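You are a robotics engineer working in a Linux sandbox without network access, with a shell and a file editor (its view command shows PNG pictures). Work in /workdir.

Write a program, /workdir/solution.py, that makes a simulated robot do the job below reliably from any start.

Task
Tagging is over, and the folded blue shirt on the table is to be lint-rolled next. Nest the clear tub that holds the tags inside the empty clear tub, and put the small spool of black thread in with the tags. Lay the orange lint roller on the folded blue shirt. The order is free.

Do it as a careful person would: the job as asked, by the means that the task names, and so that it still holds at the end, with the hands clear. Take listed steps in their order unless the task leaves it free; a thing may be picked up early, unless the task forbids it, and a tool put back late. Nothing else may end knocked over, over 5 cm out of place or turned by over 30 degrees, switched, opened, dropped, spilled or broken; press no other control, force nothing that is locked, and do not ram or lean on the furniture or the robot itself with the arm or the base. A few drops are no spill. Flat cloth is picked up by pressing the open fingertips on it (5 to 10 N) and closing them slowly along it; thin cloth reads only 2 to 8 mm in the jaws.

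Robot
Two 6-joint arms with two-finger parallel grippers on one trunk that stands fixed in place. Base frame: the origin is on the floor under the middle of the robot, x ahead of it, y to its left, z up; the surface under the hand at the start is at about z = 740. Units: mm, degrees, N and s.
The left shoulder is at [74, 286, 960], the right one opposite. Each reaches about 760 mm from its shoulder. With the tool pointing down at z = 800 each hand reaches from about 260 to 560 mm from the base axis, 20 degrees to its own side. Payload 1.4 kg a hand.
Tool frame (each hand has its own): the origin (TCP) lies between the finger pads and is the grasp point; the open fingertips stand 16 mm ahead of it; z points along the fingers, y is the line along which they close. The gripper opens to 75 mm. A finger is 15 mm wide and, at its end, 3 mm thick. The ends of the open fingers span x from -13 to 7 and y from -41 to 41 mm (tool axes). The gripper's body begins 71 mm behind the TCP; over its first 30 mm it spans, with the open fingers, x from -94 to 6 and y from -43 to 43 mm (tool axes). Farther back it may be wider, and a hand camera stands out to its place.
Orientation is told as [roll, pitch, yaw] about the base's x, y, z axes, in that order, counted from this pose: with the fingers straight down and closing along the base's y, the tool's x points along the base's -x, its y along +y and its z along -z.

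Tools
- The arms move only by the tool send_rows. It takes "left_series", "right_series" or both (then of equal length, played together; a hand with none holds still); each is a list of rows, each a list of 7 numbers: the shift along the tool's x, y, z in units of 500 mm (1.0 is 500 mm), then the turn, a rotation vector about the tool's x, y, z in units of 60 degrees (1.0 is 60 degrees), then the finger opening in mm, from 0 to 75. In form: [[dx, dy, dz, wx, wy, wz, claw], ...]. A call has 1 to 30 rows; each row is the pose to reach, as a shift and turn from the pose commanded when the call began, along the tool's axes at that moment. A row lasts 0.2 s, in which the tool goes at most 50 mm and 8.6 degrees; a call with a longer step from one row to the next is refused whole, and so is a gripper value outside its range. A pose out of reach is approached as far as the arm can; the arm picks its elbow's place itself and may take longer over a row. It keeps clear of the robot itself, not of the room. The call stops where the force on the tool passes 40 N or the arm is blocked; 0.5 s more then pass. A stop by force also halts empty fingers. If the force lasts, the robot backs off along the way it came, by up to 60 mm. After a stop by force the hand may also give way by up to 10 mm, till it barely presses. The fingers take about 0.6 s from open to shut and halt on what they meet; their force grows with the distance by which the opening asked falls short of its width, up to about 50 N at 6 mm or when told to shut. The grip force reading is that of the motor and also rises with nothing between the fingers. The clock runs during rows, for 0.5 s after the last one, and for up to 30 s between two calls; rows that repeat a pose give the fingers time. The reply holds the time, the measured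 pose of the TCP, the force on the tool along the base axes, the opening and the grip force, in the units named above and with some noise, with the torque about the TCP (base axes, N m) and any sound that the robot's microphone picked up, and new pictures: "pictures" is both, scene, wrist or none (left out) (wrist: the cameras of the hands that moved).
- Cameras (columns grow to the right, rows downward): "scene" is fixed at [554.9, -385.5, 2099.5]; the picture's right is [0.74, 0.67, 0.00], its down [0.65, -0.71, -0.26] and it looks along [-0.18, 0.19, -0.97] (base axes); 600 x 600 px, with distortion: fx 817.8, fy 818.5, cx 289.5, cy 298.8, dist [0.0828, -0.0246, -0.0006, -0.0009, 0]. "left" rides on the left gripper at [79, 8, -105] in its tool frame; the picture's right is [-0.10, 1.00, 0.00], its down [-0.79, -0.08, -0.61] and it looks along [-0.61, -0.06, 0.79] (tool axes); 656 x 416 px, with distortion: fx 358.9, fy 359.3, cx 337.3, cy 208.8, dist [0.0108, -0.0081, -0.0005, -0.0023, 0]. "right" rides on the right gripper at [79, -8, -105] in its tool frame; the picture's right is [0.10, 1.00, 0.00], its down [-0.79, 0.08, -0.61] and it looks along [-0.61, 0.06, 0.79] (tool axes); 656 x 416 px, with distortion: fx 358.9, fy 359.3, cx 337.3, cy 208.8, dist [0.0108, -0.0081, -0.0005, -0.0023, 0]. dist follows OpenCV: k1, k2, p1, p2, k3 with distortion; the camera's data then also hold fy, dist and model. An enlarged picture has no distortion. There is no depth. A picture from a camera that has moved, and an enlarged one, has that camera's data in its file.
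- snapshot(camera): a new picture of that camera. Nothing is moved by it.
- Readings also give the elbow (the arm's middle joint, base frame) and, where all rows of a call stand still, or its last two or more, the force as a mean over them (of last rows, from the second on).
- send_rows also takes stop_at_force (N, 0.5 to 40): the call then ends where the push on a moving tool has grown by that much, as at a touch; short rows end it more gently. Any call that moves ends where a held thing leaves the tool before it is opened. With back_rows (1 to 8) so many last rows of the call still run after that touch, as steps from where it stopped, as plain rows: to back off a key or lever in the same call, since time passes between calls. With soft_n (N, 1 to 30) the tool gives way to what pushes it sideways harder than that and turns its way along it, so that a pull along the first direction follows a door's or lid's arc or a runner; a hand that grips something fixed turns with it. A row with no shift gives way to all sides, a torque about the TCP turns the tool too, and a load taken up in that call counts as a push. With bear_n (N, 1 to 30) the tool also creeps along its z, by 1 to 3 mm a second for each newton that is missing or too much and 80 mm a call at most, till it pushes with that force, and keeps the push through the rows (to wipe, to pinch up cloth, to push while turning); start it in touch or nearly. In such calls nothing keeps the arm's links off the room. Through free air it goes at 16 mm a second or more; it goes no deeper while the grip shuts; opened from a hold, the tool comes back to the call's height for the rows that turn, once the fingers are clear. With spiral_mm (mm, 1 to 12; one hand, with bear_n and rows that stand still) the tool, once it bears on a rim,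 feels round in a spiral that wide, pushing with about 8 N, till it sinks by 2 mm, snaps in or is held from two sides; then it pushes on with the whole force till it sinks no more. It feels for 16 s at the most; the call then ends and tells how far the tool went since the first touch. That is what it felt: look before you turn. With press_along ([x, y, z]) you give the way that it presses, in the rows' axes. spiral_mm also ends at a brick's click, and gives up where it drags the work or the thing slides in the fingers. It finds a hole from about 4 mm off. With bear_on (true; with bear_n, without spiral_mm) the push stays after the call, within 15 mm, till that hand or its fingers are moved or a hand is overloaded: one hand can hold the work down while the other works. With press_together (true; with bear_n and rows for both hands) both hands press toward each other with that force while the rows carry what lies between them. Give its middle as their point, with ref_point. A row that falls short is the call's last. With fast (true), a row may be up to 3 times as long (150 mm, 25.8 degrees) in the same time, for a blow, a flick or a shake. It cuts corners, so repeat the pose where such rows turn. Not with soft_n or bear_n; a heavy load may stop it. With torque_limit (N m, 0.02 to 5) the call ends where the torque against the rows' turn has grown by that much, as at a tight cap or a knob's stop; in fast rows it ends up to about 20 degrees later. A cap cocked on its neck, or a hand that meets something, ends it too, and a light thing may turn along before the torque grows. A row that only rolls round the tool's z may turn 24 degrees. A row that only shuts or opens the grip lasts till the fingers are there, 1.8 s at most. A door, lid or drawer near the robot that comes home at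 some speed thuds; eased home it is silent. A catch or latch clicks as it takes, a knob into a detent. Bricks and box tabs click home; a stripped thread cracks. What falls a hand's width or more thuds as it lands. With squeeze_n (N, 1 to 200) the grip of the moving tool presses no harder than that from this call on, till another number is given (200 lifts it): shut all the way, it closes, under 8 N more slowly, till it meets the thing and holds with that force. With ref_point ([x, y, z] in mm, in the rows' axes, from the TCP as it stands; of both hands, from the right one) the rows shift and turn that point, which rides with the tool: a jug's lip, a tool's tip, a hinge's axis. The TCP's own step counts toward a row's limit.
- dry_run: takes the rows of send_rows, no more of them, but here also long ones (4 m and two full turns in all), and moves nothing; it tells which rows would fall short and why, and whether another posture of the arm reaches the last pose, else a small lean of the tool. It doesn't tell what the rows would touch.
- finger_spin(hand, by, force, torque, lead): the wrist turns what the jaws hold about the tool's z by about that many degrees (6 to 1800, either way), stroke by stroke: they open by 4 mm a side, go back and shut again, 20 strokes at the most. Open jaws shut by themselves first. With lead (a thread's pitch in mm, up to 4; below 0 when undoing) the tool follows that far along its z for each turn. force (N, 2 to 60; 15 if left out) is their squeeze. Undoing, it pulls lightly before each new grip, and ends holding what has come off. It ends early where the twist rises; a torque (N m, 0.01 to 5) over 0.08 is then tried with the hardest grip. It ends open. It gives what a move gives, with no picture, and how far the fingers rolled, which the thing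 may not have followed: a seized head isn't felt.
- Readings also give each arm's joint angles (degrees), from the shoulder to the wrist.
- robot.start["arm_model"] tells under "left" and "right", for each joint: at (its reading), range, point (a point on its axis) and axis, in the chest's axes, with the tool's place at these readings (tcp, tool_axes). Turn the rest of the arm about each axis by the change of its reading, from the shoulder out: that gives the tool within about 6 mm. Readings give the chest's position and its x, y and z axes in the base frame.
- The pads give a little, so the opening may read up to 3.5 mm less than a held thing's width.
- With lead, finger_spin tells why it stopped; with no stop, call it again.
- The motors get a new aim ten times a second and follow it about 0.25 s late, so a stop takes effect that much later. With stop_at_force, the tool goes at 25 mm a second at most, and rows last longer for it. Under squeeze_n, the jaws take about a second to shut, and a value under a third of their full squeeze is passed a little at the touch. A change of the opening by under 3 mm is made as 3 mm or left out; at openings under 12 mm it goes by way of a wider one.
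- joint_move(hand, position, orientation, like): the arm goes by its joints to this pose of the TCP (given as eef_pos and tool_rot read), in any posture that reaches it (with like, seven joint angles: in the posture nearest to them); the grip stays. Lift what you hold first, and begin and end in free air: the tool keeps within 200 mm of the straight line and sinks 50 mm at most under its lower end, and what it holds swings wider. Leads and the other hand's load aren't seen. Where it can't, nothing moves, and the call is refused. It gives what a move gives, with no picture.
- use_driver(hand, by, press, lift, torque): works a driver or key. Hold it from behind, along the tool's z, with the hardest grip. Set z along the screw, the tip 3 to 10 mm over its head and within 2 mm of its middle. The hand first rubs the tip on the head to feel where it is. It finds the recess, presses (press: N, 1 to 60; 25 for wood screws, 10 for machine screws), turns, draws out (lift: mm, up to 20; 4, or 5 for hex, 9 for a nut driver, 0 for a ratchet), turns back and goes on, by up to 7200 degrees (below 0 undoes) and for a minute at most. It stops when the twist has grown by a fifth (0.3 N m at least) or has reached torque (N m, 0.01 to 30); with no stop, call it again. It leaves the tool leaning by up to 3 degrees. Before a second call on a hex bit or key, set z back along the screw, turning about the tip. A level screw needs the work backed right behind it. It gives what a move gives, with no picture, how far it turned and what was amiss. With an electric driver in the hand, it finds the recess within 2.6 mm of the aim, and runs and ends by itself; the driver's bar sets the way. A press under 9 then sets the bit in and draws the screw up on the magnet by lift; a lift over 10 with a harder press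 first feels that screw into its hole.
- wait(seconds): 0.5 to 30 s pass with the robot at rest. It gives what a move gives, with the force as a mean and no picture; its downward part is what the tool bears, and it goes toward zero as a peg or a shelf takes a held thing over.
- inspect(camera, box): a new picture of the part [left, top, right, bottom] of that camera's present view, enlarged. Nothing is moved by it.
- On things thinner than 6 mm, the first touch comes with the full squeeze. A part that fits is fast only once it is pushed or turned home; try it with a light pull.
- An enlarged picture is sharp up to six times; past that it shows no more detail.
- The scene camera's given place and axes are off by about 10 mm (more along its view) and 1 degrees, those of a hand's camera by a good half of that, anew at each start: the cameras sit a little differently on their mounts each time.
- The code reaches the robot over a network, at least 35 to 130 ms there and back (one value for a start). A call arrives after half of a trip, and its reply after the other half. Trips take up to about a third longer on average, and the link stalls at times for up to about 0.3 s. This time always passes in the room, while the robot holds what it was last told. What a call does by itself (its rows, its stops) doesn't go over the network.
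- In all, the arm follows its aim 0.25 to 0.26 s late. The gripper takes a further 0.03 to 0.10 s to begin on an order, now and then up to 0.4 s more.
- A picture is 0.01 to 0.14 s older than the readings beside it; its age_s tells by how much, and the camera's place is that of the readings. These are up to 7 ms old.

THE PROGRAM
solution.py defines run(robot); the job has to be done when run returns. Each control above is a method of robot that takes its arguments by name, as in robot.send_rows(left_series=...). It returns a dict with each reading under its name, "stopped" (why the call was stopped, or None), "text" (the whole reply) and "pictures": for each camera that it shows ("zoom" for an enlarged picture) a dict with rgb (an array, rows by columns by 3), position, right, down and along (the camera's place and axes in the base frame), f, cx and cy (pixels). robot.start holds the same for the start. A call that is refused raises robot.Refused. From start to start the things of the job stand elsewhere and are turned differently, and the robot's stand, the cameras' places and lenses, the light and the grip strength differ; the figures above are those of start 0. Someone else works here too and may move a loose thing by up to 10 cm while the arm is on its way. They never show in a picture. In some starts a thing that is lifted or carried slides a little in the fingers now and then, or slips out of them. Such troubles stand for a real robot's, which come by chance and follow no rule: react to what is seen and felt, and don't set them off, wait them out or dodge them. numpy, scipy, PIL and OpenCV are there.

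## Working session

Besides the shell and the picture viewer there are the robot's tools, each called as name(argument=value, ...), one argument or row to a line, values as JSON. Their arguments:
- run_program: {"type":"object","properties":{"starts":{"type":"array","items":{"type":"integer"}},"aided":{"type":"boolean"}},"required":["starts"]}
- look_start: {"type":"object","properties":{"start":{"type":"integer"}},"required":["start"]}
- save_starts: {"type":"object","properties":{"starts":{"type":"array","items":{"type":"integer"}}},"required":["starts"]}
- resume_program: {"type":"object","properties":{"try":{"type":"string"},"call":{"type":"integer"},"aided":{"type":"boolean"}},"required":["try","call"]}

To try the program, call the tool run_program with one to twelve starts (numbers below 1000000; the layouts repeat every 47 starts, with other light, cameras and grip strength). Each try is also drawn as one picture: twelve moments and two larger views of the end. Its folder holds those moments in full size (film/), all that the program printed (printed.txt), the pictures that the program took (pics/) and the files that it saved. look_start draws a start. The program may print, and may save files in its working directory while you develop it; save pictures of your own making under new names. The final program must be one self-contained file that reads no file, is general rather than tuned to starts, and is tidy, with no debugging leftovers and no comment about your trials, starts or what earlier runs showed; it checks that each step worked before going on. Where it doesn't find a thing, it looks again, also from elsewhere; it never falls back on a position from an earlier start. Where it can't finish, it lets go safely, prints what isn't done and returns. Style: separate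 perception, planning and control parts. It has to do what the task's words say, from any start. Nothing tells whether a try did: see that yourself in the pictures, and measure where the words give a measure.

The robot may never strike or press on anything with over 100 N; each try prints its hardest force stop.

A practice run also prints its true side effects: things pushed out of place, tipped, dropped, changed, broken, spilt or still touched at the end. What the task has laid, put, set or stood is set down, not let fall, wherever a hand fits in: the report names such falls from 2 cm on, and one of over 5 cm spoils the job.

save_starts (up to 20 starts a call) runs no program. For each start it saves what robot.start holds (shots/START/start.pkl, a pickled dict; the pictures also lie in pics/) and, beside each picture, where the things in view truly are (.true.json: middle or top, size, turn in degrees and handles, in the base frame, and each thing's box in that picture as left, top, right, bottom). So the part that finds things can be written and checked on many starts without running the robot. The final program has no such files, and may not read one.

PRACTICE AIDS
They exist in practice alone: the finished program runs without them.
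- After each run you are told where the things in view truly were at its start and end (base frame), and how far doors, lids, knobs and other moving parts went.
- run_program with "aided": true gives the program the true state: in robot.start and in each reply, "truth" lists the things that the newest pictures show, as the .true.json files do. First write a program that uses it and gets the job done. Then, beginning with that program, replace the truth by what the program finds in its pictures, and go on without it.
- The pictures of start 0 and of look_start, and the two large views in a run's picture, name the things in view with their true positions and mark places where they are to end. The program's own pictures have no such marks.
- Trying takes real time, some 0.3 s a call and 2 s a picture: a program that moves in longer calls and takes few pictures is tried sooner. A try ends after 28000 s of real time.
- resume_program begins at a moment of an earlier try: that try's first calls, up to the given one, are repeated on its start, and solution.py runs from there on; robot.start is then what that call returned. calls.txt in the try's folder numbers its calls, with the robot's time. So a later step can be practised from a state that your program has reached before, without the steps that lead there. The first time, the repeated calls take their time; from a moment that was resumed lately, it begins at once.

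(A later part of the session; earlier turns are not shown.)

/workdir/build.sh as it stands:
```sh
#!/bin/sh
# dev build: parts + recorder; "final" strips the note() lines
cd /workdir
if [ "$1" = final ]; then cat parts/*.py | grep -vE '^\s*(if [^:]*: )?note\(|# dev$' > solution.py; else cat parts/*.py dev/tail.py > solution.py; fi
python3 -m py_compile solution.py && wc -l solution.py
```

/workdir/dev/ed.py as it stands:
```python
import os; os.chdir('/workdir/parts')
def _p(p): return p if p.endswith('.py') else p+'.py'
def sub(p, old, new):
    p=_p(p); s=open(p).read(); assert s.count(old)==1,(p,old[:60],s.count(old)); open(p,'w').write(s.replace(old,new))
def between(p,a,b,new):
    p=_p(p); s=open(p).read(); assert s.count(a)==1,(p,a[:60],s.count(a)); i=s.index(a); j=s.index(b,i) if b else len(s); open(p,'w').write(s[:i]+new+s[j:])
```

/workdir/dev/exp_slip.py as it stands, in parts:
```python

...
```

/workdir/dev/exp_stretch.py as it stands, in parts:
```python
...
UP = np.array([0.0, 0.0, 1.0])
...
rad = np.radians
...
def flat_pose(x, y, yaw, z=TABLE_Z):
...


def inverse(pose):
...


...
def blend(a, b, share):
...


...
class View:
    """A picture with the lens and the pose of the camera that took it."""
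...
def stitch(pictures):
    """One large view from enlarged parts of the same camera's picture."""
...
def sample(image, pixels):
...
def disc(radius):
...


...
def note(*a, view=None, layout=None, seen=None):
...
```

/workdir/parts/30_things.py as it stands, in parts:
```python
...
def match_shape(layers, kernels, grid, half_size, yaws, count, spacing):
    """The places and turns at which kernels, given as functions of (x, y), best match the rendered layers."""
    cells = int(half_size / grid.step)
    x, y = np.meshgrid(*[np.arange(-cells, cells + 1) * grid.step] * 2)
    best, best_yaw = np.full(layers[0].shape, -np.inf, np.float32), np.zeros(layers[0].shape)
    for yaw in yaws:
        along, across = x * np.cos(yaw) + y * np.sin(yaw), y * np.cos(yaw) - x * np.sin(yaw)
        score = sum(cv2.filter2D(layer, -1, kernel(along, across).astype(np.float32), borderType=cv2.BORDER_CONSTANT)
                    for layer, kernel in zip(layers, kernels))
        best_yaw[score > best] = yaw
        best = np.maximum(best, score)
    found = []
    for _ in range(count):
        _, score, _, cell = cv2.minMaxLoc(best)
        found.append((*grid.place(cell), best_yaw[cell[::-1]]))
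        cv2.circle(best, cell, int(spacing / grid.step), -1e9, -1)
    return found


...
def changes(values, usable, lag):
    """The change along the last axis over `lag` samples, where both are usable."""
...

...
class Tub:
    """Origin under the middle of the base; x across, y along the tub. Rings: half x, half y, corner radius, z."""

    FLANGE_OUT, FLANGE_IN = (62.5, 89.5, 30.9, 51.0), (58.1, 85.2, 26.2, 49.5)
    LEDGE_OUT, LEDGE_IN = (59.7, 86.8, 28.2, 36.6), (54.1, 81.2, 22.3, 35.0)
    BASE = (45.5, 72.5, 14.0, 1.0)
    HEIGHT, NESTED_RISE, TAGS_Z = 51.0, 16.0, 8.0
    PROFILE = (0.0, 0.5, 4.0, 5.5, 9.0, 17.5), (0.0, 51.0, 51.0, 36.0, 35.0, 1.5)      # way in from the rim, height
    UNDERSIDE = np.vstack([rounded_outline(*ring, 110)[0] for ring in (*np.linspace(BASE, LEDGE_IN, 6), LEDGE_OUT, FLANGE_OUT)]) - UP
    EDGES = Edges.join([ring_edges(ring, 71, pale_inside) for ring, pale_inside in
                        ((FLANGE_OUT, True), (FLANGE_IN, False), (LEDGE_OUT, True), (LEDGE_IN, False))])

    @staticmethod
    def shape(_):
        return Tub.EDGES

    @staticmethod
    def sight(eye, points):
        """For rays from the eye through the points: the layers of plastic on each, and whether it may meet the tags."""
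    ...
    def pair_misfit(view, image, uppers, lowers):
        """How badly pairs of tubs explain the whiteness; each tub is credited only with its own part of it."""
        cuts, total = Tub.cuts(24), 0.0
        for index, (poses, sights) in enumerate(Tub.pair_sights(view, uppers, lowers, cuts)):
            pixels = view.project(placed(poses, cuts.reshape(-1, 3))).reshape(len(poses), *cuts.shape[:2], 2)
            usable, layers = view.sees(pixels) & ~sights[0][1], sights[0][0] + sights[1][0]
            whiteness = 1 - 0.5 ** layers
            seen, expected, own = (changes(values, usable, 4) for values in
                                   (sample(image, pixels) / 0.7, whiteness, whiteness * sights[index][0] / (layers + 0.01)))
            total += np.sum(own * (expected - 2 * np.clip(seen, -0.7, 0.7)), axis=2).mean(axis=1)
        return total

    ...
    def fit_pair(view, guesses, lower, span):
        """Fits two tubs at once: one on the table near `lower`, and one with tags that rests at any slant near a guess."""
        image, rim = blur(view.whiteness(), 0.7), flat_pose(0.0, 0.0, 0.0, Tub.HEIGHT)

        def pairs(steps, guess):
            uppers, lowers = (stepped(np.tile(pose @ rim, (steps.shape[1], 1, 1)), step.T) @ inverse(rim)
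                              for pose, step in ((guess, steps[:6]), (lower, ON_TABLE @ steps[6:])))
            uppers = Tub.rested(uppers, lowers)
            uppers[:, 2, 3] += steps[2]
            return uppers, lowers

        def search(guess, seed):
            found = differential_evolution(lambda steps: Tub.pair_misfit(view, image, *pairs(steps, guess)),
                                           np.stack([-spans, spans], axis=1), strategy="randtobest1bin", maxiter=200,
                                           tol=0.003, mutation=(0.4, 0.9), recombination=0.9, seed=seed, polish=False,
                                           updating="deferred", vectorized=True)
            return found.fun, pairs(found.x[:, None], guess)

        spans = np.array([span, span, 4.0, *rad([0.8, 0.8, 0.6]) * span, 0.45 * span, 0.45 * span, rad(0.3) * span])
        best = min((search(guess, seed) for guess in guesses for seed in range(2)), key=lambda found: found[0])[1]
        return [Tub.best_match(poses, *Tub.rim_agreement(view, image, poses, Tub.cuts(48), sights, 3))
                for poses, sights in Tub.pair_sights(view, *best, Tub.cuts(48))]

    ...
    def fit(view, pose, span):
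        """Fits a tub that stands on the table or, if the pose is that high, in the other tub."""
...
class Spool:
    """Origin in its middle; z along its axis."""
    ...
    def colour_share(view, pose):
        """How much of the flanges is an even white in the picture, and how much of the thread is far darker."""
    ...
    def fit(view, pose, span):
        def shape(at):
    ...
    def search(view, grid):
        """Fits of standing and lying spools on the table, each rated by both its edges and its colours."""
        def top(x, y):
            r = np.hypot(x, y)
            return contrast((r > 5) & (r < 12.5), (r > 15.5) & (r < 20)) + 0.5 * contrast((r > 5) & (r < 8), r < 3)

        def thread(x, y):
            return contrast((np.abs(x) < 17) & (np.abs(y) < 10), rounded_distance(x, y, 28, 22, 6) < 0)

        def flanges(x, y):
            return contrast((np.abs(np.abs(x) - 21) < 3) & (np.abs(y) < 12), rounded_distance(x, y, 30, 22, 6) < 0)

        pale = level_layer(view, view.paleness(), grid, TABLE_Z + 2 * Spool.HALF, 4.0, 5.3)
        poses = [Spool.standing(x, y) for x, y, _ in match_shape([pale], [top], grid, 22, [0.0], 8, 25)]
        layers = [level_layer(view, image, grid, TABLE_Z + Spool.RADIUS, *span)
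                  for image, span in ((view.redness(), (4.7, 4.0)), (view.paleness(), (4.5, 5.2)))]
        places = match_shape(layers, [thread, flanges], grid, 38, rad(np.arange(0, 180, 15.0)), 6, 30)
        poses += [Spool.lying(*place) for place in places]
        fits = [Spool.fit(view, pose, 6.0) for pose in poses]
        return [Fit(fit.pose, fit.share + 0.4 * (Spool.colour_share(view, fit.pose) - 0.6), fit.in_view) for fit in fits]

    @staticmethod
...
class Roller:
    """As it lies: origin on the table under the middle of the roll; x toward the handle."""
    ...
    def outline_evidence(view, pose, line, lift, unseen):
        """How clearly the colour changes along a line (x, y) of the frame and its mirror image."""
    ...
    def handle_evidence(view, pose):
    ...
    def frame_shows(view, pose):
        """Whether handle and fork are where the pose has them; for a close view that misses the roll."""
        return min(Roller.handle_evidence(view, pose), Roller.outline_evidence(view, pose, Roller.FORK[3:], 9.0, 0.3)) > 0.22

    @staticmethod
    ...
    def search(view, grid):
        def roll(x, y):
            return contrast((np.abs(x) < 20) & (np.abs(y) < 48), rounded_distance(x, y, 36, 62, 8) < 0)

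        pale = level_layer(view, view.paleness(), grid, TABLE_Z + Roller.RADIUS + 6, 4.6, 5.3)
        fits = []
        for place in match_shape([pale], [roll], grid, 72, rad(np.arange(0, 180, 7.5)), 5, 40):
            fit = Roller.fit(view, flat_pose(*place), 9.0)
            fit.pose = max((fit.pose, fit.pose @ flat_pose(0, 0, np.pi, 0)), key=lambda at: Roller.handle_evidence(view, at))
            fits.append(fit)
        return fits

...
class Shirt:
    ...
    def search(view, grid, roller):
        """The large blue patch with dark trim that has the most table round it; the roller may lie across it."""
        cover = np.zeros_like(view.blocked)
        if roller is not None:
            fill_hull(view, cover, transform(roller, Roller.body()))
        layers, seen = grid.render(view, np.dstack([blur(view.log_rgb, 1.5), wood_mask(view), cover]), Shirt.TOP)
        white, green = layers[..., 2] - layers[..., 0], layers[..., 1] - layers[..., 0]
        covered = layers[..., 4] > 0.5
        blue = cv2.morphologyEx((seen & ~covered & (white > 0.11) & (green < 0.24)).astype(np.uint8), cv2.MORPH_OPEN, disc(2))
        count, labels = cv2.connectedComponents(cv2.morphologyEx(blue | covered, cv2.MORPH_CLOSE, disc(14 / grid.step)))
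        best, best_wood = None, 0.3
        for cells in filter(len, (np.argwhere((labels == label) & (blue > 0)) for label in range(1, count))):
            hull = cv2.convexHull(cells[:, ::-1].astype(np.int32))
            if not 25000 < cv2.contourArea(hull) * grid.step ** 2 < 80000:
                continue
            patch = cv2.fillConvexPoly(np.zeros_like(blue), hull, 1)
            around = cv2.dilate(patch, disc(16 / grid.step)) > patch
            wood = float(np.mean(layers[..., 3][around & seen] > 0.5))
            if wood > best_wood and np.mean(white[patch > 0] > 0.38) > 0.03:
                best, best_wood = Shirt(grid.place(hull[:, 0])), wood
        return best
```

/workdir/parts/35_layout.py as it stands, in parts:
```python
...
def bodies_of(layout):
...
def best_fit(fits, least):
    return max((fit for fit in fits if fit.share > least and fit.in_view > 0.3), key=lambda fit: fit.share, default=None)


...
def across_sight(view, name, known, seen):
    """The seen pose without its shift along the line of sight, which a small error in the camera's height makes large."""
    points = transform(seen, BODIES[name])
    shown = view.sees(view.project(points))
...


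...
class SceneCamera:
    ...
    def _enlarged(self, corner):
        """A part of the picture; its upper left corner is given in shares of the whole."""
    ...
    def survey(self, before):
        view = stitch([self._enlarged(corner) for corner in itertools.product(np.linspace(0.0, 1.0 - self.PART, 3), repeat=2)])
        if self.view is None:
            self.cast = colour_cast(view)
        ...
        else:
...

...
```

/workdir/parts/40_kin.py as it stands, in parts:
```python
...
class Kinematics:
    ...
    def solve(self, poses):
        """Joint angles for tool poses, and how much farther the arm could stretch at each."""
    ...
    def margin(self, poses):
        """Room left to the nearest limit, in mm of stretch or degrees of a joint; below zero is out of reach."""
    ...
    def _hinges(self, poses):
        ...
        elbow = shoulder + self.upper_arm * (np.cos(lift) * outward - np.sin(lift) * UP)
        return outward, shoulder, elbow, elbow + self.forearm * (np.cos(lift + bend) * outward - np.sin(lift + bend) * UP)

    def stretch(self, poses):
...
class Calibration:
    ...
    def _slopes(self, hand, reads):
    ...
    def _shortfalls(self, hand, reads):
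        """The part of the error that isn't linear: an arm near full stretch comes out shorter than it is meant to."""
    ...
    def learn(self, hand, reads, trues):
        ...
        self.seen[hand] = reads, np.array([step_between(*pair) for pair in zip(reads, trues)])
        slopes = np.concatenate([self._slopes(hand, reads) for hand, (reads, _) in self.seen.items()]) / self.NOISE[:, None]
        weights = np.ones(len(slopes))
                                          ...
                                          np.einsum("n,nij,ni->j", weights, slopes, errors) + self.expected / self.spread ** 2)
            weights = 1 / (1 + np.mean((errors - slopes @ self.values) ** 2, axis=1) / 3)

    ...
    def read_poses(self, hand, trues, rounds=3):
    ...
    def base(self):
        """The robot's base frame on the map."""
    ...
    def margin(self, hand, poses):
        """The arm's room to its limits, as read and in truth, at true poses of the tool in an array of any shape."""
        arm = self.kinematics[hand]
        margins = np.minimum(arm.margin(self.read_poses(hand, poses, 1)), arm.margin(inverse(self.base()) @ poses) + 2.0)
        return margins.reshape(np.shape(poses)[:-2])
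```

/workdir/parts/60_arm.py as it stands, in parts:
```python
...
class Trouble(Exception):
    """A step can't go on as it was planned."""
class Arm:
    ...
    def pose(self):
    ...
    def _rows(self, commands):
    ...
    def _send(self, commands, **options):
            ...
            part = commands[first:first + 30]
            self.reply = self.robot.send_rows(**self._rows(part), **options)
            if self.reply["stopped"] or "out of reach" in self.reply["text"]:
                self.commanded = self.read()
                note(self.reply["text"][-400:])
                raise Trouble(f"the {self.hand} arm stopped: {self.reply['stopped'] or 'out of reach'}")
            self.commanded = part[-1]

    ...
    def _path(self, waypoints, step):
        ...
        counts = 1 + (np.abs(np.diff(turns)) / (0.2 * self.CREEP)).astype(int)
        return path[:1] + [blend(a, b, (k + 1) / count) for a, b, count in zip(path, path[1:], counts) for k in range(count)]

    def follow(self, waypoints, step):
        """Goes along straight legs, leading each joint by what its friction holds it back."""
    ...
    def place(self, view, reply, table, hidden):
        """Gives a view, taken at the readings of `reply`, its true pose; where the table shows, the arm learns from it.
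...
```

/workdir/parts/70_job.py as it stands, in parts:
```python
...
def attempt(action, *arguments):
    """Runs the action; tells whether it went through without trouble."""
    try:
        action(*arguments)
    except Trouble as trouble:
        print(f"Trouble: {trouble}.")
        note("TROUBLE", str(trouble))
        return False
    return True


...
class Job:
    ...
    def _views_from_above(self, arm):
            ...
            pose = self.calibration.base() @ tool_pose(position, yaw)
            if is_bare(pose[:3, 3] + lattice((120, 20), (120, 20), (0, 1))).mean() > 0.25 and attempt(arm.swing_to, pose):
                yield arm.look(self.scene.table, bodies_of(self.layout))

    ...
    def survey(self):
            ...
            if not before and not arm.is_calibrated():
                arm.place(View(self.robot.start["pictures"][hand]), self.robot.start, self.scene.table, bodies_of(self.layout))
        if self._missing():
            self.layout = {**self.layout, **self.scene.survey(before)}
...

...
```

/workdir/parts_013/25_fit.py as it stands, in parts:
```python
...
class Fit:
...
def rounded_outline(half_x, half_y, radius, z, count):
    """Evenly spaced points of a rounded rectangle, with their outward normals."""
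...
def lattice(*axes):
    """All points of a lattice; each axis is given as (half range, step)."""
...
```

```bash
cd /workdir; grep -l Traceback runs/*/printed.txt; grep -h "refused\|Refused" runs/0[12]*/printed.txt | cut -c1-150 | sort | uniq -c; grep -h "^Trouble" runs/01[4-9]*/printed.txt runs/02*/printed.txt | sort | uniq -c | sort -rn; sed -n 215,262p parts/30_things.py
```

```text
     17 Trouble: no arm has a way to move the tag tub.
     12 Trouble: test slip.
      4 Trouble: the roller isn't seen where it was.
      3 Trouble: the tag tub isn't seen where it was.
      2 Trouble: no arm has a way to move the spool.
      1 Trouble: the spool isn't in the fingers.
      1 Trouble: the left arm stopped: stopped in row 18 (left hand): the held thing left the tool; the commanded pose is now the measured one.
      1 Trouble: the fingers have caught more than they should of the tag tub.
      1 Trouble: the empty tub isn't seen where it was.
        """Fits a tub that hangs in the fingers, where it may have swung about the pinch and slid a little."""
        image, pinch = view.blueness(), drawn_back(tool, -10.0)
        in_pinch = inverse(pinch) @ pose
        edges = Tub.EDGES.moved(in_pinch)
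        poses = pinch @ np.array([make_pose(turn(swing)) for swing in rad(lattice((27, 1.5), (18, 1.5), (0, 1)))])
        best = poses[np.argmax(edge_evidence(view, image, edges.part(np.s_[::2]), poses, 2.5, 0.12))]
        freedom = np.kron(np.eye(2), tool[:3, :3]) * [0.15, 0.1, 0.15, 0.5, 0.5, 0.15]
        fit = fit_edges(view, blur(image, 0.7), lambda _: edges, best, freedom)
        return Fit(fit.pose @ in_pinch, fit.share, fit.in_view)

    @staticmethod
    def fit(view, pose, span):
        """Fits a tub that stands on the table or, if the pose is that high, in the other tub."""
        return Tub.match(view, pose, span, (0.0, -Tub.NESTED_RISE) if pose[2, 3] > TABLE_Z + 8.0 else (0.0,))

    @staticmethod
    def seeming_height(view, pose):
        """The height at which a single tub near this pose stands by its size in the picture, or None."""
        rough = Tub.match(view, pose, 12.0)
        if rough.share < 0.5 or rough.in_view < 0.35:
            return None
        sight = view.pose[:3, 3] - raised(rough.pose, Tub.HEIGHT)[:3, 3]
        fits = [Tub.match(view, shifted(rough.pose, rise * sight / sight[2]), 2.5) for rise in np.arange(-48, 49, 6.0)]
        best = max(fits, key=lambda fit: fit.share)
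        exact = fit_edges(view, blur(view.whiteness(), 0.7), Tub.shape, best.pose, UPRIGHT, (2.0, 1.5, 1.5))
        note("height", best.pose[:3, 3], best.share, best.in_view, exact.pose[2, 3], exact.share)
        return exact.pose[2, 3] if best.share > 0.88 else None

    @staticmethod
    def places(view, grid):
        """The likeliest poses of tubs on the table."""
        def band(outer, inner):
            def kernel(x, y):
                off = np.abs(rounded_distance(x, y, *((np.array(outer) + inner)[:3] / 2)))
                return contrast(np.exp(-(off / 2.5) ** 2), np.exp(-(off / 8.0) ** 2))
            return kernel

        layers = [level_layer(view, view.whiteness(), grid, TABLE_Z + z, -0.75, -0.15) for z in (50.0, 36.0)]
        kernels = [band(Tub.FLANGE_OUT, Tub.FLANGE_IN), band(Tub.LEDGE_OUT, Tub.LEDGE_IN)]
        return [flat_pose(*place) for place in match_shape(layers, kernels, grid, 115, rad(np.arange(0, 180, 4.0)), 5, 60)]

    @staticmethod
    def dark_share(view, pose):
        """How much of the tub's floor is covered by black tags."""
        pixels = view.project(transform(pose, lattice((36, 2), (62, 2), (0, 1)) + Tub.TAGS_Z * UP))
        colours = sample(view.log_rgb, pixels)[view.sees(pixels)]
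        return float(np.mean((colours[:, 0] < 4.45) & (colours[:, 2] - colours[:, 0] > -0.2))) if len(colours) else 0.0
```

```bash
cd /workdir/dev; cat > e2.py <<'E'
from ed import *
sub('30_things','''    UNDERSIDE = np.vstack([rounded_outline(*ring, 110)[0] for ring in (*np.linspace(BASE, LEDGE_IN, 6), LEDGE_OUT, FLANGE_OUT)]) - UP
''','''    UNDERSIDE = np.vstack([rounded_outline(*ring, 110)[0]
                           for ring in (*np.linspace(BASE, LEDGE_IN, 6), LEDGE_OUT, FLANGE_OUT)]) - UP
''')
sub('30_things','''            seen, expected, own = (changes(values, usable, 4) for values in
                                   (sample(image, pixels) / 0.7, whiteness, whiteness * sights[index][0] / (layers + 0.01)))
''','''            profiles = sample(image, pixels) / 0.7, whiteness, whiteness * sights[index][0] / (layers + 0.01)
            seen, expected, own = (changes(values, usable, 4) for values in profiles)
''')
sub('30_things','''Fits two tubs at once: one on the table near `lower`, and one with tags that rests at any slant near a guess.''','''Fits two tubs at once: one on the table near `lower`, and one with tags resting at any slant near a guess.''')
sub('30_things','''        return [flat_pose(*place) for place in match_shape(layers, kernels, grid, 115, rad(np.arange(0, 180, 4.0)), 5, 60)]
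''','''        places = match_shape(layers, kernels, grid, 115, rad(np.arange(0, 180, 4.0)), 5, 60)
        return [flat_pose(*place) for place in places]
''')
sub('30_things','''        return [Fit(fit.pose, fit.share + 0.4 * (Spool.colour_share(view, fit.pose) - 0.6), fit.in_view) for fit in fits]
''','''        for fit in fits:
            fit.share += 0.4 * (Spool.colour_share(view, fit.pose) - 0.6)
        return fits
''')
sub('30_things','''        return min(Roller.handle_evidence(view, pose), Roller.outline_evidence(view, pose, Roller.FORK[3:], 9.0, 0.3)) > 0.22
''','''        fork_evidence = Roller.outline_evidence(view, pose, Roller.FORK[3:], 9.0, 0.3)
        return min(Roller.handle_evidence(view, pose), fork_evidence) > 0.22
''')
sub('30_things','''            fit.pose = max((fit.pose, fit.pose @ flat_pose(0, 0, np.pi, 0)), key=lambda at: Roller.handle_evidence(view, at))
''','''            both_ways = fit.pose, fit.pose @ flat_pose(0, 0, np.pi, 0)
            fit.pose = max(both_ways, key=lambda at: Roller.handle_evidence(view, at))
''')
sub('30_things','''        blue = cv2.morphologyEx((seen & ~covered & (white > 0.11) & (green < 0.24)).astype(np.uint8), cv2.MORPH_OPEN, disc(2))
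''','''        blue = (seen & ~covered & (white > 0.11) & (green < 0.24)).astype(np.uint8)
        blue = cv2.morphologyEx(blue, cv2.MORPH_OPEN, disc(2))
''')
sub('30_things','''        _, score, _, cell = cv2.minMaxLoc(best)
''','''        cell = cv2.minMaxLoc(best)[3]
''')
sub('35_layout','''    return max((fit for fit in fits if fit.share > least and fit.in_view > 0.3), key=lambda fit: fit.share, default=None)
''','''    good = [fit for fit in fits if fit.share > least and fit.in_view > 0.3]
    return max(good, key=lambda fit: fit.share, default=None)
''')
sub('35_layout','''The seen pose without its shift along the line of sight, which a small error in the camera's height makes large.''','''The seen pose without its shift along the line of sight, which an error in the camera's height makes large.''')
sub('35_layout','''        view = stitch([self._enlarged(corner) for corner in itertools.product(np.linspace(0.0, 1.0 - self.PART, 3), repeat=2)])
''','''        """The layout as the whole picture, enlarged part by part, shows it; `before` is the layout as last known."""
        corners = itertools.product(np.linspace(0.0, 1.0 - self.PART, 3), repeat=2)
        view = stitch([self._enlarged(corner) for corner in corners])
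''')
sub('40_kin','''        return outward, shoulder, elbow, elbow + self.forearm * (np.cos(lift + bend) * outward - np.sin(lift + bend) * UP)
''','''        wrist = elbow + self.forearm * (np.cos(lift + bend) * outward - np.sin(lift + bend) * UP)
        return outward, shoulder, elbow, wrist
''')
between('40_kin','''        slopes = np.concatenate([self._slopes(hand, reads) for hand''','''            weights = 1 / (1''','''        slopes = np.concatenate([self._slopes(side, poses) for side, (poses, _) in self.seen.items()])
        slopes, weights = slopes / self.NOISE[:, None], np.ones(len(slopes))
        for _ in range(8):
            errors = np.concatenate([steps - self._shortfalls(side, poses)
                                     for side, (poses, steps) in self.seen.items()]) / self.NOISE
            normal = np.einsum("n,nij,nik->jk", weights, slopes, slopes) + np.diag(self.spread ** -2)
            pull = np.einsum("n,nij,ni->j", weights, slopes, errors) + self.expected / self.spread ** 2
            self.values = np.linalg.solve(normal, pull)
''')
sub('40_kin','''        margins = np.minimum(arm.margin(self.read_poses(hand, poses, 1)), arm.margin(inverse(self.base()) @ poses) + 2.0)
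        return margins.reshape(np.shape(poses)[:-2])''','''        as_read, in_truth = arm.margin(self.read_poses(hand, poses, 1)), arm.margin(inverse(self.base()) @ poses)
        return np.minimum(as_read, in_truth + 2.0).reshape(np.shape(poses)[:-2])''')
sub('60_arm','''        return path[:1] + [blend(a, b, (k + 1) / count) for a, b, count in zip(path, path[1:], counts) for k in range(count)]
''','''        return path[:1] + [blend(a, b, (k + 1) / count)
                           for a, b, count in zip(path, path[1:], counts) for k in range(count)]
''')
sub('60_arm','''            self.reply = self.robot.send_rows(**self._rows(part), **options)
''','''            try:
                self.reply = self.robot.send_rows(**self._rows(part), **options)
            except self.robot.Refused as refusal:
                raise Trouble(f"the {self.hand} arm's move was refused: {refusal}") from refusal
''')
sub('70_job','''            if is_bare(pose[:3, 3] + lattice((120, 20), (120, 20), (0, 1))).mean() > 0.25 and attempt(arm.swing_to, pose):
''','''            below = pose[:3, 3] + lattice((120, 20), (120, 20), (0, 1))
            if is_bare(below).mean() > 0.25 and attempt(arm.swing_to, pose):
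''')
sub('70_job','''                arm.place(View(self.robot.start["pictures"][hand]), self.robot.start, self.scene.table, bodies_of(self.layout))
''','''                start = self.robot.start
                arm.place(View(start["pictures"][hand]), start, self.scene.table, bodies_of(self.layout))
''')
sub('70_job','''    """Runs the action; tells whether it went through without trouble."""
    try:
        action(*arguments)
    except Trouble as trouble:
        print(f"Trouble: {trouble}.")
        note("TROUBLE", str(trouble))
''','''    """Runs the action; tells whether it went through without trouble. A fit without a solution is trouble too."""
    try:
        action(*arguments)
    except (Trouble, np.linalg.LinAlgError) as trouble:
        print(f"Trouble: {trouble}.")
        note("TROUBLE", str(trouble))
''')
E
python3 e2.py; cd ..; ./build.sh final; python3 dev/lint.py; sed -n '/^class Fit/,/^def /p' parts/25_fit.py | head -20; grep -n -B2 "^class Fit" parts/25_fit.py; sed -n '/^def fit_edges/,$p' parts/25_fit.py; ./build.sh
```

```text
2546 solution.py
unused arg _measure_load view 2238
class Fit:
    pose: np.ndarray
    share: float = 0.0      # of the edge points in view, the share that lies on an edge of the picture
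    in_view: float = 0.0    # the share of the edge points that is in view


ON_TABLE = np.eye(6)[:, [0, 1, 5]]
UPRIGHT = np.eye(6)[:, [0, 1, 2, 5]]
FREE = np.eye(6)


def rounded_outline(half_x, half_y, radius, z, count):
24-
25-@dataclass
26:class Fit:
def fit_edges(view, image, shape, pose, freedom=ON_TABLE, reaches=(4.0, 3.0, 2.0, 1.5, 1.5), least=0.05):
    """Moves the pose till the edges of `shape(pose)` lie on the image's.

    The columns of `freedom` are the steps that it may take; the shorter one is, the more it is held back.
    """
    steps = freedom.T * [1.0, 1.0, 1.0, 0.01, 0.01, 0.01]
    total = np.zeros(len(steps))
    for reach_mm in reaches:
        edges = shape(pose)
        pixels, normals, offsets, reach, _, found = find_edges(view, image, edges, pose, reach_mm, least)
        if found.sum() < 12:
            return Fit(pose)
        motions = [view.project(transform(stepped(pose, step), edges.points)) - pixels for step in steps]
        slopes = np.sum(np.array(motions) * normals, axis=2).T[found]
        change, weight = np.zeros(len(steps)), np.ones(len(slopes))
        for _ in range(4):
            weighted = slopes * weight[:, None]
            change = np.linalg.solve(weighted.T @ slopes + 0.05 * np.eye(len(steps)),
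                                     weighted.T @ offsets[found] - 0.05 * total)
            weight = 1 / (1 + ((offsets[found] - slopes @ change) / (0.25 * reach[found])) ** 2) ** 1.5
        pose, total = stepped(pose, change @ steps), total + change
    _, _, offsets, reach, visible, found = find_edges(view, image, shape(pose), pose, 1.5, least)
    close = found & (np.abs(offsets) < 0.6 * reach)
    return Fit(pose, close.sum() / max(visible.sum(), 1), visible.mean())


def edge_evidence(view, image, edges, poses, blur_px, cap):
    """For many poses at once: the mean capped rise of the image across the edges."""
    smooth = blur(image, blur_px)
    rises = np.dstack(np.gradient(smooth)[::-1]) * (2.5 * blur_px)
    scores = []
    for chunk in np.array_split(np.asarray(poses), max(1, len(poses) * len(edges.points) // 150000)):
        local = inverse(view.pose) @ chunk
        at, ahead, paler = (view.pixels(points @ local[:, :3, :3].transpose(0, 2, 1) + local[:, None, :3, 3])
                            for points in (edges.points, edges.points + edges.along, edges.points + edges.paler))
        normals = unit((ahead - at)[..., ::-1] * [-1, 1])
        normals *= np.sign(np.sum(normals * (paler - at), axis=-1, keepdims=True))
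        rise = np.clip(np.sum(sample(rises, at) * normals, axis=-1) / cap, -0.5, 1.0)
        visible = view.sees(at)
        scores.append((rise * visible).sum(axis=1) / np.maximum(visible.sum(axis=1), 0.3 * len(edges.points)))
    return np.concatenate(scores)


def poses_around(pose, shifts, turns=((0.0, 0.0, 0.0),)):
    """The pose with every combination of the given shifts and turns about its own origin."""
    shifts = np.asarray(shifts, float)
    poses = np.tile(np.eye(4), (len(turns), len(shifts), 1, 1))
    poses[:, :, :3, :3] = (turn(np.asarray(turns, float)) @ pose[:3, :3])[:, None]
    poses[:, :, :3, 3] = pose[:3, 3] + shifts
    return poses.reshape(-1, 4, 4)


def lattice(*axes):
    """All points of a lattice; each axis is given as (half range, step)."""
    values = [np.arange(-int(half / step), int(half / step) + 1) * step for half, step in axes]
    return np.array(list(itertools.product(*values)), float)

2608 solution.py
```

```bash
cd /workdir; ./build.sh; cat dev/exp_slip.py >> solution.py
```

```text
2608 solution.py
```

run_program(
  starts=[30,32,39,37],
)

```text
start 30: the program ran to its end; ended at 346 s after 233 calls; force stops 0; side effects: none; picture: runs/023_start30/film.png
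truly, at the start (base frame, mm): tag tub middle [493.0, -71.0, 765.0], turned 97.0 degrees; lower plastic tub top [302.0, 140.0, 742.0], turned 173.0 degrees; thread spool middle [288.0, -325.0, 761.0], turned -90.0 degrees; tag tub top [493.0, -71.0, 742.0], turned 97.0 degrees; lint roller middle [467.0, -240.0, 763.0], turned -90.0 degrees; folded blue shirt middle [403.0, -481.0, 742.0], its own corners [[510.0, -437.0, 741.0], [518.0, -489.0, 741.0], [484.0, -393.0, 742.0], [508.0, -538.0, 743.0]], 30% lying open; lower plastic tub middle [302.0, 140.0, 765.0], turned 173.0 degrees; tag string middle [452.0, -45.0, 748.0]; hank of tag string middle [440.0, -87.0, 753.0]; shirt button middle [350.0, -489.0, 744.0], turned -81.0 degrees; bare black tag card middle [473.0, -62.0, 745.0], turned 100.0 degrees; bare black tag card middle [475.0, -62.0, 746.0], turned 96.0 degrees; strung brown hang tag middle [482.0, -73.0, 747.0], turned 2.0 degrees; shirt button middle [447.0, -474.0, 746.0], turned -81.0 degrees; sticky roll middle [552.0, -240.0, 763.0], turned to -5.9 degrees (shut 0.0, open 360.0); bare black tag card middle [503.0, -58.0, 743.0], turned 98.0 degrees
truly, at the end (base frame, mm): tag tub middle [299.0, 139.0, 781.0], turned -8.0 degrees; lower plastic tub top [299.0, 140.0, 742.0], turned 172.0 degrees; thread spool middle [260.0, 100.0, 774.0], turned -3.0 degrees; tag tub top [299.0, 139.0, 758.0], turned -8.0 degrees; lint roller middle [400.0, -491.0, 767.0], turned -109.0 degrees; folded blue shirt middle [403.0, -481.0, 742.0], its own corners [[510.0, -437.0, 741.0], [518.0, -489.0, 741.0], [484.0, -393.0, 742.0], [508.0, -538.0, 743.0]], 30% lying open; shirt button middle [350.0, -490.0, 744.0], turned -81.0 degrees; shirt button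 middle [447.0, -474.0, 746.0], turned -81.0 degrees; sticky roll middle [481.0, -519.0, 768.0], turned to -131.7 degrees (shut 0.0, open 360.0)
truly, parts that move: sticky roll turns from 0 (shut) to 360 (open) degrees: -5.9 at the start, -132.4 to -5.9 on the way, -131.7 at the end
Trouble: test slip.
Trouble: test slip.
Trouble: test slip.
The job is done.
real 759 s, cpu 163 s

start 32: the program ran to its end; ended at 424 s after 339 calls; force stops 0; side effects: none; picture: runs/023_start32/film.png
truly, at the start (base frame, mm): tag tub middle [500.0, -140.0, 765.0], turned -90.0 degrees; lower plastic tub top [616.0, 83.0, 742.0], turned -44.0 degrees; thread spool middle [444.0, -387.0, 761.0], turned -51.0 degrees; tag tub top [500.0, -140.0, 742.0], turned -90.0 degrees; lint roller middle [567.0, -290.0, 763.0], turned -90.0 degrees; folded blue shirt middle [503.0, -531.0, 742.0], its own corners [[610.0, -486.0, 741.0], [618.0, -539.0, 741.0], [584.0, -443.0, 742.0], [608.0, -588.0, 743.0]], 30% lying open; tag string middle [455.0, -111.0, 746.0]; length of tag string middle [440.0, -145.0, 744.0]; strung black hang tag middle [477.0, -140.0, 747.0], turned -5.0 degrees; bare black tag card middle [488.0, -151.0, 743.0], turned -90.0 degrees; strung brown hang tag middle [511.0, -140.0, 747.0], turned 175.0 degrees; bare black tag card middle [517.0, -152.0, 746.0], turned -91.0 degrees; bare black tag card middle [519.0, -151.0, 745.0], turned -88.0 degrees; hank of tag string middle [555.0, -131.0, 753.0]; tag string middle [537.0, -171.0, 748.0]; shirt button middle [450.0, -539.0, 744.0], turned -81.0 degrees
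truly, at the end (base frame, mm): tag tub middle [601.0, 77.0, 781.0], turned -52.0 degrees; lower plastic tub top [603.0, 77.0, 742.0], turned -52.0 degrees; thread spool middle [578.0, 30.0, 772.0], turned -126.0 degrees; tag tub top [601.0, 77.0, 758.0], turned -52.0 degrees; lint roller middle [498.0, -540.0, 767.0], turned -109.0 degrees; folded blue shirt middle [503.0, -531.0, 742.0], its own corners [[610.0, -486.0, 741.0], [618.0, -539.0, 741.0], [584.0, -443.0, 742.0], [608.0, -588.0, 743.0]], 30% lying open; shirt button middle [451.0, -539.0, 744.0], turned -81.0 degrees
truly, parts that move: sticky roll turns from 0 (shut) to 360 (open) degrees: -5.9 at the start, -134 to -5.9 on the way, -133.8 at the end; kitchen scale tare button slides from 0 (shut) to 2 (open) mm: -0 at the start, -0 to -0 on the way, -0 at the end
Trouble: test slip.
Trouble: the right arm stopped: stopped in row 1 (right hand): the held thing left the tool; the commanded pose is now the measured one.
Trouble: test slip.
Trouble: the tag tub doesn't go into its seat.
Trouble: test slip.
The job is done.
real 941 s, cpu 151 s

start 39: the program ran to its end; ended at 341 s after 245 calls; force stops 0; side effects: none; picture: runs/023_start39/film.png
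truly, at the start (base frame, mm): tag tub middle [400.0, -90.0, 765.0], turned -90.0 degrees; lower plastic tub top [339.0, 197.0, 742.0], turned 84.0 degrees; thread spool middle [298.0, -222.0, 761.0], turned 9.0 degrees; tag tub top [400.0, -90.0, 742.0], turned -90.0 degrees; lint roller middle [589.0, -30.0, 763.0], turned -173.0 degrees; folded blue shirt middle [403.0, -481.0, 742.0], its own corners [[510.0, -437.0, 741.0], [518.0, -489.0, 741.0], [484.0, -393.0, 742.0], [508.0, -538.0, 743.0]], 30% lying open; tag string middle [355.0, -61.0, 746.0]; length of tag string middle [340.0, -95.0, 744.0]; lower plastic tub middle [339.0, 197.0, 765.0], turned 84.0 degrees; strung black hang tag middle [377.0, -90.0, 747.0], turned -5.0 degrees; bare black tag card middle [388.0, -102.0, 743.0], turned -90.0 degrees; bare black tag card middle [394.0, -102.0, 745.0], turned -90.0 degrees; strung brown hang tag middle [411.0, -90.0, 747.0], turned 175.0 degrees; tag string middle [437.0, -122.0, 748.0]; bare black tag card middle [417.0, -102.0, 746.0], turned -91.0 degrees; bare black tag card middle [419.0, -101.0, 745.0], turned -88.0 degrees
truly, at the end (base frame, mm): tag tub middle [345.0, 196.0, 781.0], turned -97.0 degrees; lower plastic tub top [343.0, 196.0, 742.0], turned 82.0 degrees; thread spool middle [280.0, 173.0, 781.0], turned -64.0 degrees; tag tub top [345.0, 196.0, 758.0], turned -97.0 degrees; lint roller middle [409.0, -476.0, 765.0], turned 109.0 degrees; folded blue shirt middle [403.0, -481.0, 742.0], its own corners [[510.0, -436.0, 741.0], [518.0, -489.0, 741.0], [484.0, -393.0, 742.0], [508.0, -538.0, 743.0]], 30% lying open; sticky roll middle [328.0, -504.0, 767.0], turned to -30.8 degrees (shut 0.0, open 360.0); shirt button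 middle [351.0, -490.0, 744.0], turned -81.0 degrees; tag string middle [312.0, 229.0, 761.0]; length of tag string middle [290.0, 206.0, 760.0]
truly, parts that move: sticky roll turns from 0 (shut) to 360 (open) degrees: -5.9 at the start, -35.3 to 5.6 on the way, -30.8 at the end
Trouble: test slip.
Trouble: test slip.
Trouble: the right arm finds no way to its next pose.
Trouble: test slip.
The job is done.
real 627 s, cpu 137 s

start 37: the program ran to its end; ended at 354 s after 256 calls; force stops 0; side effects: none; picture: runs/023_start37/film.png
truly, at the start (base frame, mm): tag tub middle [326.0, -11.0, 765.0], turned 83.0 degrees; lower plastic tub top [316.0, 193.0, 742.0], turned 16.0 degrees; thread spool middle [310.0, -219.0, 761.0], turned -159.0 degrees; tag tub top [326.0, -11.0, 742.0], turned 83.0 degrees; lint roller middle [615.0, -18.0, 763.0], turned 129.0 degrees; folded blue shirt middle [403.0, -431.0, 742.0], its own corners [[510.0, -387.0, 741.0], [518.0, -439.0, 741.0], [484.0, -343.0, 742.0], [508.0, -488.0, 743.0]], 30% lying open; tag string middle [293.0, 24.0, 748.0]; hank of tag string middle [270.0, -13.0, 753.0]; bare black tag card middle [310.0, 2.0, 746.0], turned 82.0 degrees; bare black tag card middle [308.0, 2.0, 745.0], turned 85.0 degrees; strung brown hang tag middle [315.0, -10.0, 747.0], turned -12.0 degrees; bare black tag card middle [339.0, -1.0, 743.0], turned 84.0 degrees; strung black hang tag middle [348.0, -14.0, 747.0], turned 169.0 degrees; lower plastic tub middle [316.0, 193.0, 765.0], turned 16.0 degrees; length of tag string middle [387.0, -13.0, 744.0]; tag string middle [367.0, -45.0, 746.0]
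truly, at the end (base frame, mm): tag tub middle [311.0, 198.0, 781.0], turned 15.0 degrees; lower plastic tub top [313.0, 198.0, 742.0], turned 15.0 degrees; thread spool middle [302.0, 140.0, 773.0], turned 80.0 degrees; tag tub top [311.0, 198.0, 758.0], turned 15.0 degrees; lint roller middle [404.0, -432.0, 766.0], turned 109.0 degrees; folded blue shirt middle [403.0, -431.0, 742.0], its own corners [[510.0, -386.0, 741.0], [518.0, -439.0, 741.0], [484.0, -343.0, 742.0], [508.0, -487.0, 743.0]], 30% lying open; sticky roll middle [323.0, -460.0, 767.0], turned to -33.8 degrees (shut 0.0, open 360.0); shirt button middle [351.0, -440.0, 744.0], turned -80.0 degrees; hank of tag string middle [284.0, 247.0, 768.0]; tag string middle [330.0, 240.0, 768.0]; bare black tag card middle [317.0, 219.0, 761.0], turned 19.0 degrees; bare black tag card middle [318.0, 217.0, 762.0], turned 16.0 degrees; strung brown hang tag middle [308.0, 210.0, 766.0], turned -82.0 degrees
truly, parts that move: sticky roll turns from 0 (shut) to 360 (open) degrees: -5.9 at the start, -38.3 to -5.2 on the way, -33.8 at the end
Trouble: test slip.
Trouble: test slip.
Trouble: test slip.
The job is done.
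real 734 s, cpu 158 s
```

```bash
cd /workdir; ./build.sh; grep -E "plan|TROUBLE|SLIP|gap|seated|held|layout|refused|down" runs/023_start32/log.txt | cut -c1-210; echo; grep -B3 -A3 -E "refused" runs/023_start39/log.txt | cut -c1-260
```

```text
2608 solution.py
@11 layout {empty tub: [616.0 86.8 740.0], tag tub: [500.0 -137.1 740.0], spool: [444.6 -386.7 761.2], roller: [654.0 -286.3 740.0], shirt: [483.9 -545.5]} (False False False)
@11 plan spool right Move False 0.00 28.0 tilt 0.00 [423.1 -403.0 767.2] [483.5 -151.5 769.2] (799.0 843.0 844.0 844.0 844.0)
@23 gap 24.6 (0.40 -0.20 2.10)
@24 gap 24.6 (0.30 -0.10 -2.60)
@27 SLIP spool 0.28 [436.1 -336.0 836.5]
@33 TROUBLE test slip
@42 layout {empty tub: [616.0 86.8 740.0], tag tub: [500.0 -137.1 740.0], spool: [387.5 -220.0 754.0], roller: [654.0 -286.3 740.0], shirt: [483.7 -545.6]} (False False False)
@42 plan spool right Move False 0.00 28.0 tilt 0.00 [372.0 -236.3 761.0] [483.5 -151.5 762.0] (836.0 837.0 837.0)
@55 gap 26.6 (0.20 -0.40 -0.10)
@56 gap 23.7 (0.20 0.10 -2.30)
@59 ger_gap: 0.0
stopped in row 1 (right hand): the held thing left the tool; the commanded pose is now the measured one
@63 TROUBLE the right arm stopped: stopped in row 1 (right hand): the held thing left the tool; the commanded pose is now the measured one
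@72 layout {empty tub: [616.0 86.8 740.0], tag tub: [500.0 -137.1 740.0], spool: [367.2 -240.1 754.0], roller: [654.0 -286.3 740.0], shirt: [483.7 -545.6]} (False False False)
@72 plan spool right Move False 0.00 28.0 tilt 0.00 [347.3 -247.0 761.0] [483.5 -151.5 762.0] (836.0 837.0 837.0)
@84 gap 26.9 (-0.10 0.10 0.50)
@85 gap 26.9 (-0.60 -0.30 -2.90)
@88 gap 26.9 (-5.9 -3.9 -0.50)
@93 gap 26.9 (-0.80 -0.10 0.80)
@95 down [0.2 -0.5 -2.1] 26.9 (-0.20 -0.60 2.10)
@108 layout {empty tub: [616.0 86.8 740.0], tag tub: [500.0 -137.1 740.0], spool: [500.6 -139.1 762.0], roller: [654.0 -286.3 740.0], shirt: [483.7 -545.6]} (True False False)
@108 plan tag tub left Nesting False 1.62 5.5 tilt 27.1 [482.2 -91.5 789.6] [604.0 70.0 760.5] (865.0 866.0 866.0 866.0 866.0)
@112 plan tag tub left Nesting False 1.70 5.5 tilt 27.1 [482.2 -91.5 789.6] [603.9 70.5 760.5] (863.0 866.0 866.0 866.0 866.0)
@125 gap 5.1 (0.80 -1.20 0.40)
@126 gap 5.1 (0.40 -0.20 -2.60)
@128 held [1.0 -0.5 0.6] [0.3 0.2 -0.3] 0.89 0.43
@129 SLIP tag tub 0.40 [529.0 -54.5 811.5]
@135 TROUBLE test slip
@144 layout {empty tub: [616.5 87.3 740.0], tag tub: [549.6 -68.6 740.0], spool: [489.2 -85.9 762.0], roller: [654.0 -286.3 740.0], shirt: [483.7 -545.6]} (True False False)
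@144 plan tag tub left Nesting False 2.61 5.5 tilt 27.1 [521.4 -23.0 789.6] [604.5 70.5 760.5] (865.0 867.0 867.0 867.0)
@148 plan tag tub left Nesting False 2.61 5.5 tilt 27.1 [521.4 -23.0 789.6] [604.1 70.2 760.5] (865.0 867.0 867.0 867.0)
@160 gap 5.1 (-3.7 2.40 0.60)
@161 gap 5.1 (0.70 0.40 -2.60)
@163 held [-0.2 -1.0 0.1] [0.3 -0.6 -0.3] 0.93 0.50
@164 gap 4.5 (-6.2 3.1 -1.50)
@168 held [1.3 -0.8 -0.2] [4.3 2.5 -1.2] 0.61 0.50
@169 gap 4.5 (5.7 -3.0 -0.40)
@171 held [1.6 -0.5 -1.0] [4.1 2.4 -1.9] 0.68 0.51
@173 down [0.8 -1.7 1.0] 4.5 (-0.40 0.40 2.90)
@175 held [2.9 2.6 0.3] [17.3 6.4 -2.0] 0.66 0.52
@175 seated [-0.9 11.5 -7.1] 11.8
@176 gap 4.5 (2.00 -0.70 -2.10)
@178 held [0.7 1.7 0.1] [9.2 5.2 -0.1] 0.62 0.52
@179 gap 4.5 (9.8 -3.5 -0.70)
@183 held [1.6 1.7 0.2] [9.6 4.8 -0.8] 0.64 0.52
@184 gap 4.5 (5.8 -2.90 -0.90)
@186 held [1.0 1.8 -0.4] [13.5 7.2 -1.5] 0.74 0.50
@188 down [2.1 -1.9 1.5] 4.5 (-0.50 -0.50 2.30)
@190 held [0.8 4.0 0.2] [25.5 11.2 -1.8] 0.40 0.47
@190 seated [0.4 10.3 -7.6] 10.9
@191 gap 4.5 (-0.70 0.20 -2.70)
@193 held [-1.1 1.8 -0.1] [13.3 9.1 -0.5] 0.68 0.48
@194 gap 4.5 (3.6 -1.50 0.50)
@198 held [-1.4 2.6 0.1] [17.8 10.6 -1.1] 0.65 0.48
@199 gap 4.5 (-1.10 -0.70 -2.00)
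@201 held [-1.5 2.9 -0.0] [17.6 9.9 -1.7] 0.65 0.47
@203 down [7.5 -1.8 5.9] 4.5 (0.00 -0.20 2.40)
@204 down [3.1 -2.3 0.4] 4.5 (-1.00 0.00 2.80)
@206 held [-2.1 2.2 -1.0] [11.2 9.4 -1.6] 0.73 0.48
@206 seated [4.9 -8.7 6.9] 7.0
@207 gap 4.5 (0.20 0.20 -2.60)
@209 held [-2.0 1.7 -0.2] [11.4 11.0 -0.4] 0.61 0.48
@210 gap 4.5 (-7.2 4.2 -0.40)
@214 down [5.4 -6.1 7.7] 4.5 (4.5 -2.60 4.3)
@215 down [5.4 -6.1 6.9] 4.5 (1.20 -0.40 4.9)
@219 TROUBLE the tag tub doesn't go into its seat
@228 layout {tag tub: [533.1 -91.9 740.0], empty tub: [603.1 79.5 740.0], spool: [483.0 -114.5 762.0], roller: [654.0 -286.3 740.0], shirt: [483.9 -545.5]} (True False False)
@228 plan tag tub left Nesting False 1.62 5.5 tilt 27.1 [517.8 -47.0 789.6] [591.0 63.0 760.5] (865.0 867.0 867.0 867.0)
@232 plan tag tub left Nesting False 1.62 5.5 tilt 27.1 [517.8 -47.0 789.6] [590.6 63.1 760.5] (865.0 867.0 867.0 867.0)
@244 gap 5.1 (-3.8 2.80 1.00)
@245 gap 5.1 (-3.9 2.70 -2.90)
@247 held [0.6 -0.6 0.1] [0.4 -0.4 -0.4] 0.97 0.43
@248 gap 5.1 (5.7 -2.50 -0.20)
@252 held [0.4 -0.3 0.1] [0.7 -0.4 -0.5] 0.96 0.43
@253 gap 5.1 (7.2 -3.0 -0.20)
@255 held [0.5 -0.6 0.2] [0.8 -0.5 -0.6] 0.93 0.43
@258 down [0.0 -1.1 -0.1] 5.1 (1.40 -1.70 1.50)
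@260 held [0.3 -0.2 0.1] [0.7 -0.4 -0.6] 0.87 0.43
@260 seated [0.6 -1.5 -0.1] 0.34
@273 layout {empty tub: [602.1 81.0 740.0], tag tub: [602.1 81.0 756.0], spool: [577.2 33.7 778.0], roller: [654.0 -286.3 740.0], shirt: [483.7 -545.6]} (True True False)
@273 plan roller right Laying False 0.67 26.0 tilt 12.0 [528.3 -302.1 766.5] [567.4 -560.4 744.0] (819.0 819.0 819.0 819.0 819.0)
@285 gap 25.0 (-5.8 0.10 1.30)
@286 gap 25.0 (-0.20 -0.20 -2.70)
@289 SLIP roller 0.52 [596.7 -432.8 790.1]
@295 TROUBLE test slip
@304 layout {empty tub: [602.1 81.0 740.0], tag tub: [602.1 81.0 756.0], spool: [577.2 33.7 778.0], roller: [647.7 -419.7 740.0], shirt: [472.0 -562.0]} (True True False)
@304 plan roller right Laying False 2.13 26.0 tilt 12.0 [519.6 -427.9 766.5] [551.9 -581.1 744.0] (819.0 819.0 819.0)
@316 gap 25.0 (-3.6 0.90 1.60)
@317 gap 25.0 (-1.20 0.30 -3.2)
@320 gap 25.0 (-2.90 0.40 0.00)
@326 down [1.6 -0.1 0.1] 25.0 (-2.50 1.10 1.50)
@339 layout {empty tub: [602.1 81.0 740.0], tag tub: [602.1 81.0 756.0], spool: [577.2 33.7 778.0], roller: [581.1 -571.1 740.0], shirt: [483.7 -545.1]} (True True True)

@89 roller ([603.1 -97.0] 0.94 0.30)
@93 look right 0.83 [0.4 0.2 0.6] 0.16 left 0.60 4
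@93 spool (([465.1 -471.9 754.0] False 0.31) ([353.3 -456.0 754.0] False 0.26) ([316.8 65.5 762.0] False 0.25))
@93 refused [456.2 -230.5 929.3] it found no way there; nothing moved
@94 refused [456.2 -230.5 929.3] it found no way there; nothing moved
@94 TROUBLE the right arm finds no way to its next pose
@98 look right 0.83 [-1.5 -0.1 -0.5] 0.26 left 0.46 5
@98 spool (([579.0 -99.4 761.2] True 0.28) ([310.4 90.0 762.0] False 0.25) ([331.4 50.9 762.0] False 0.24))
```

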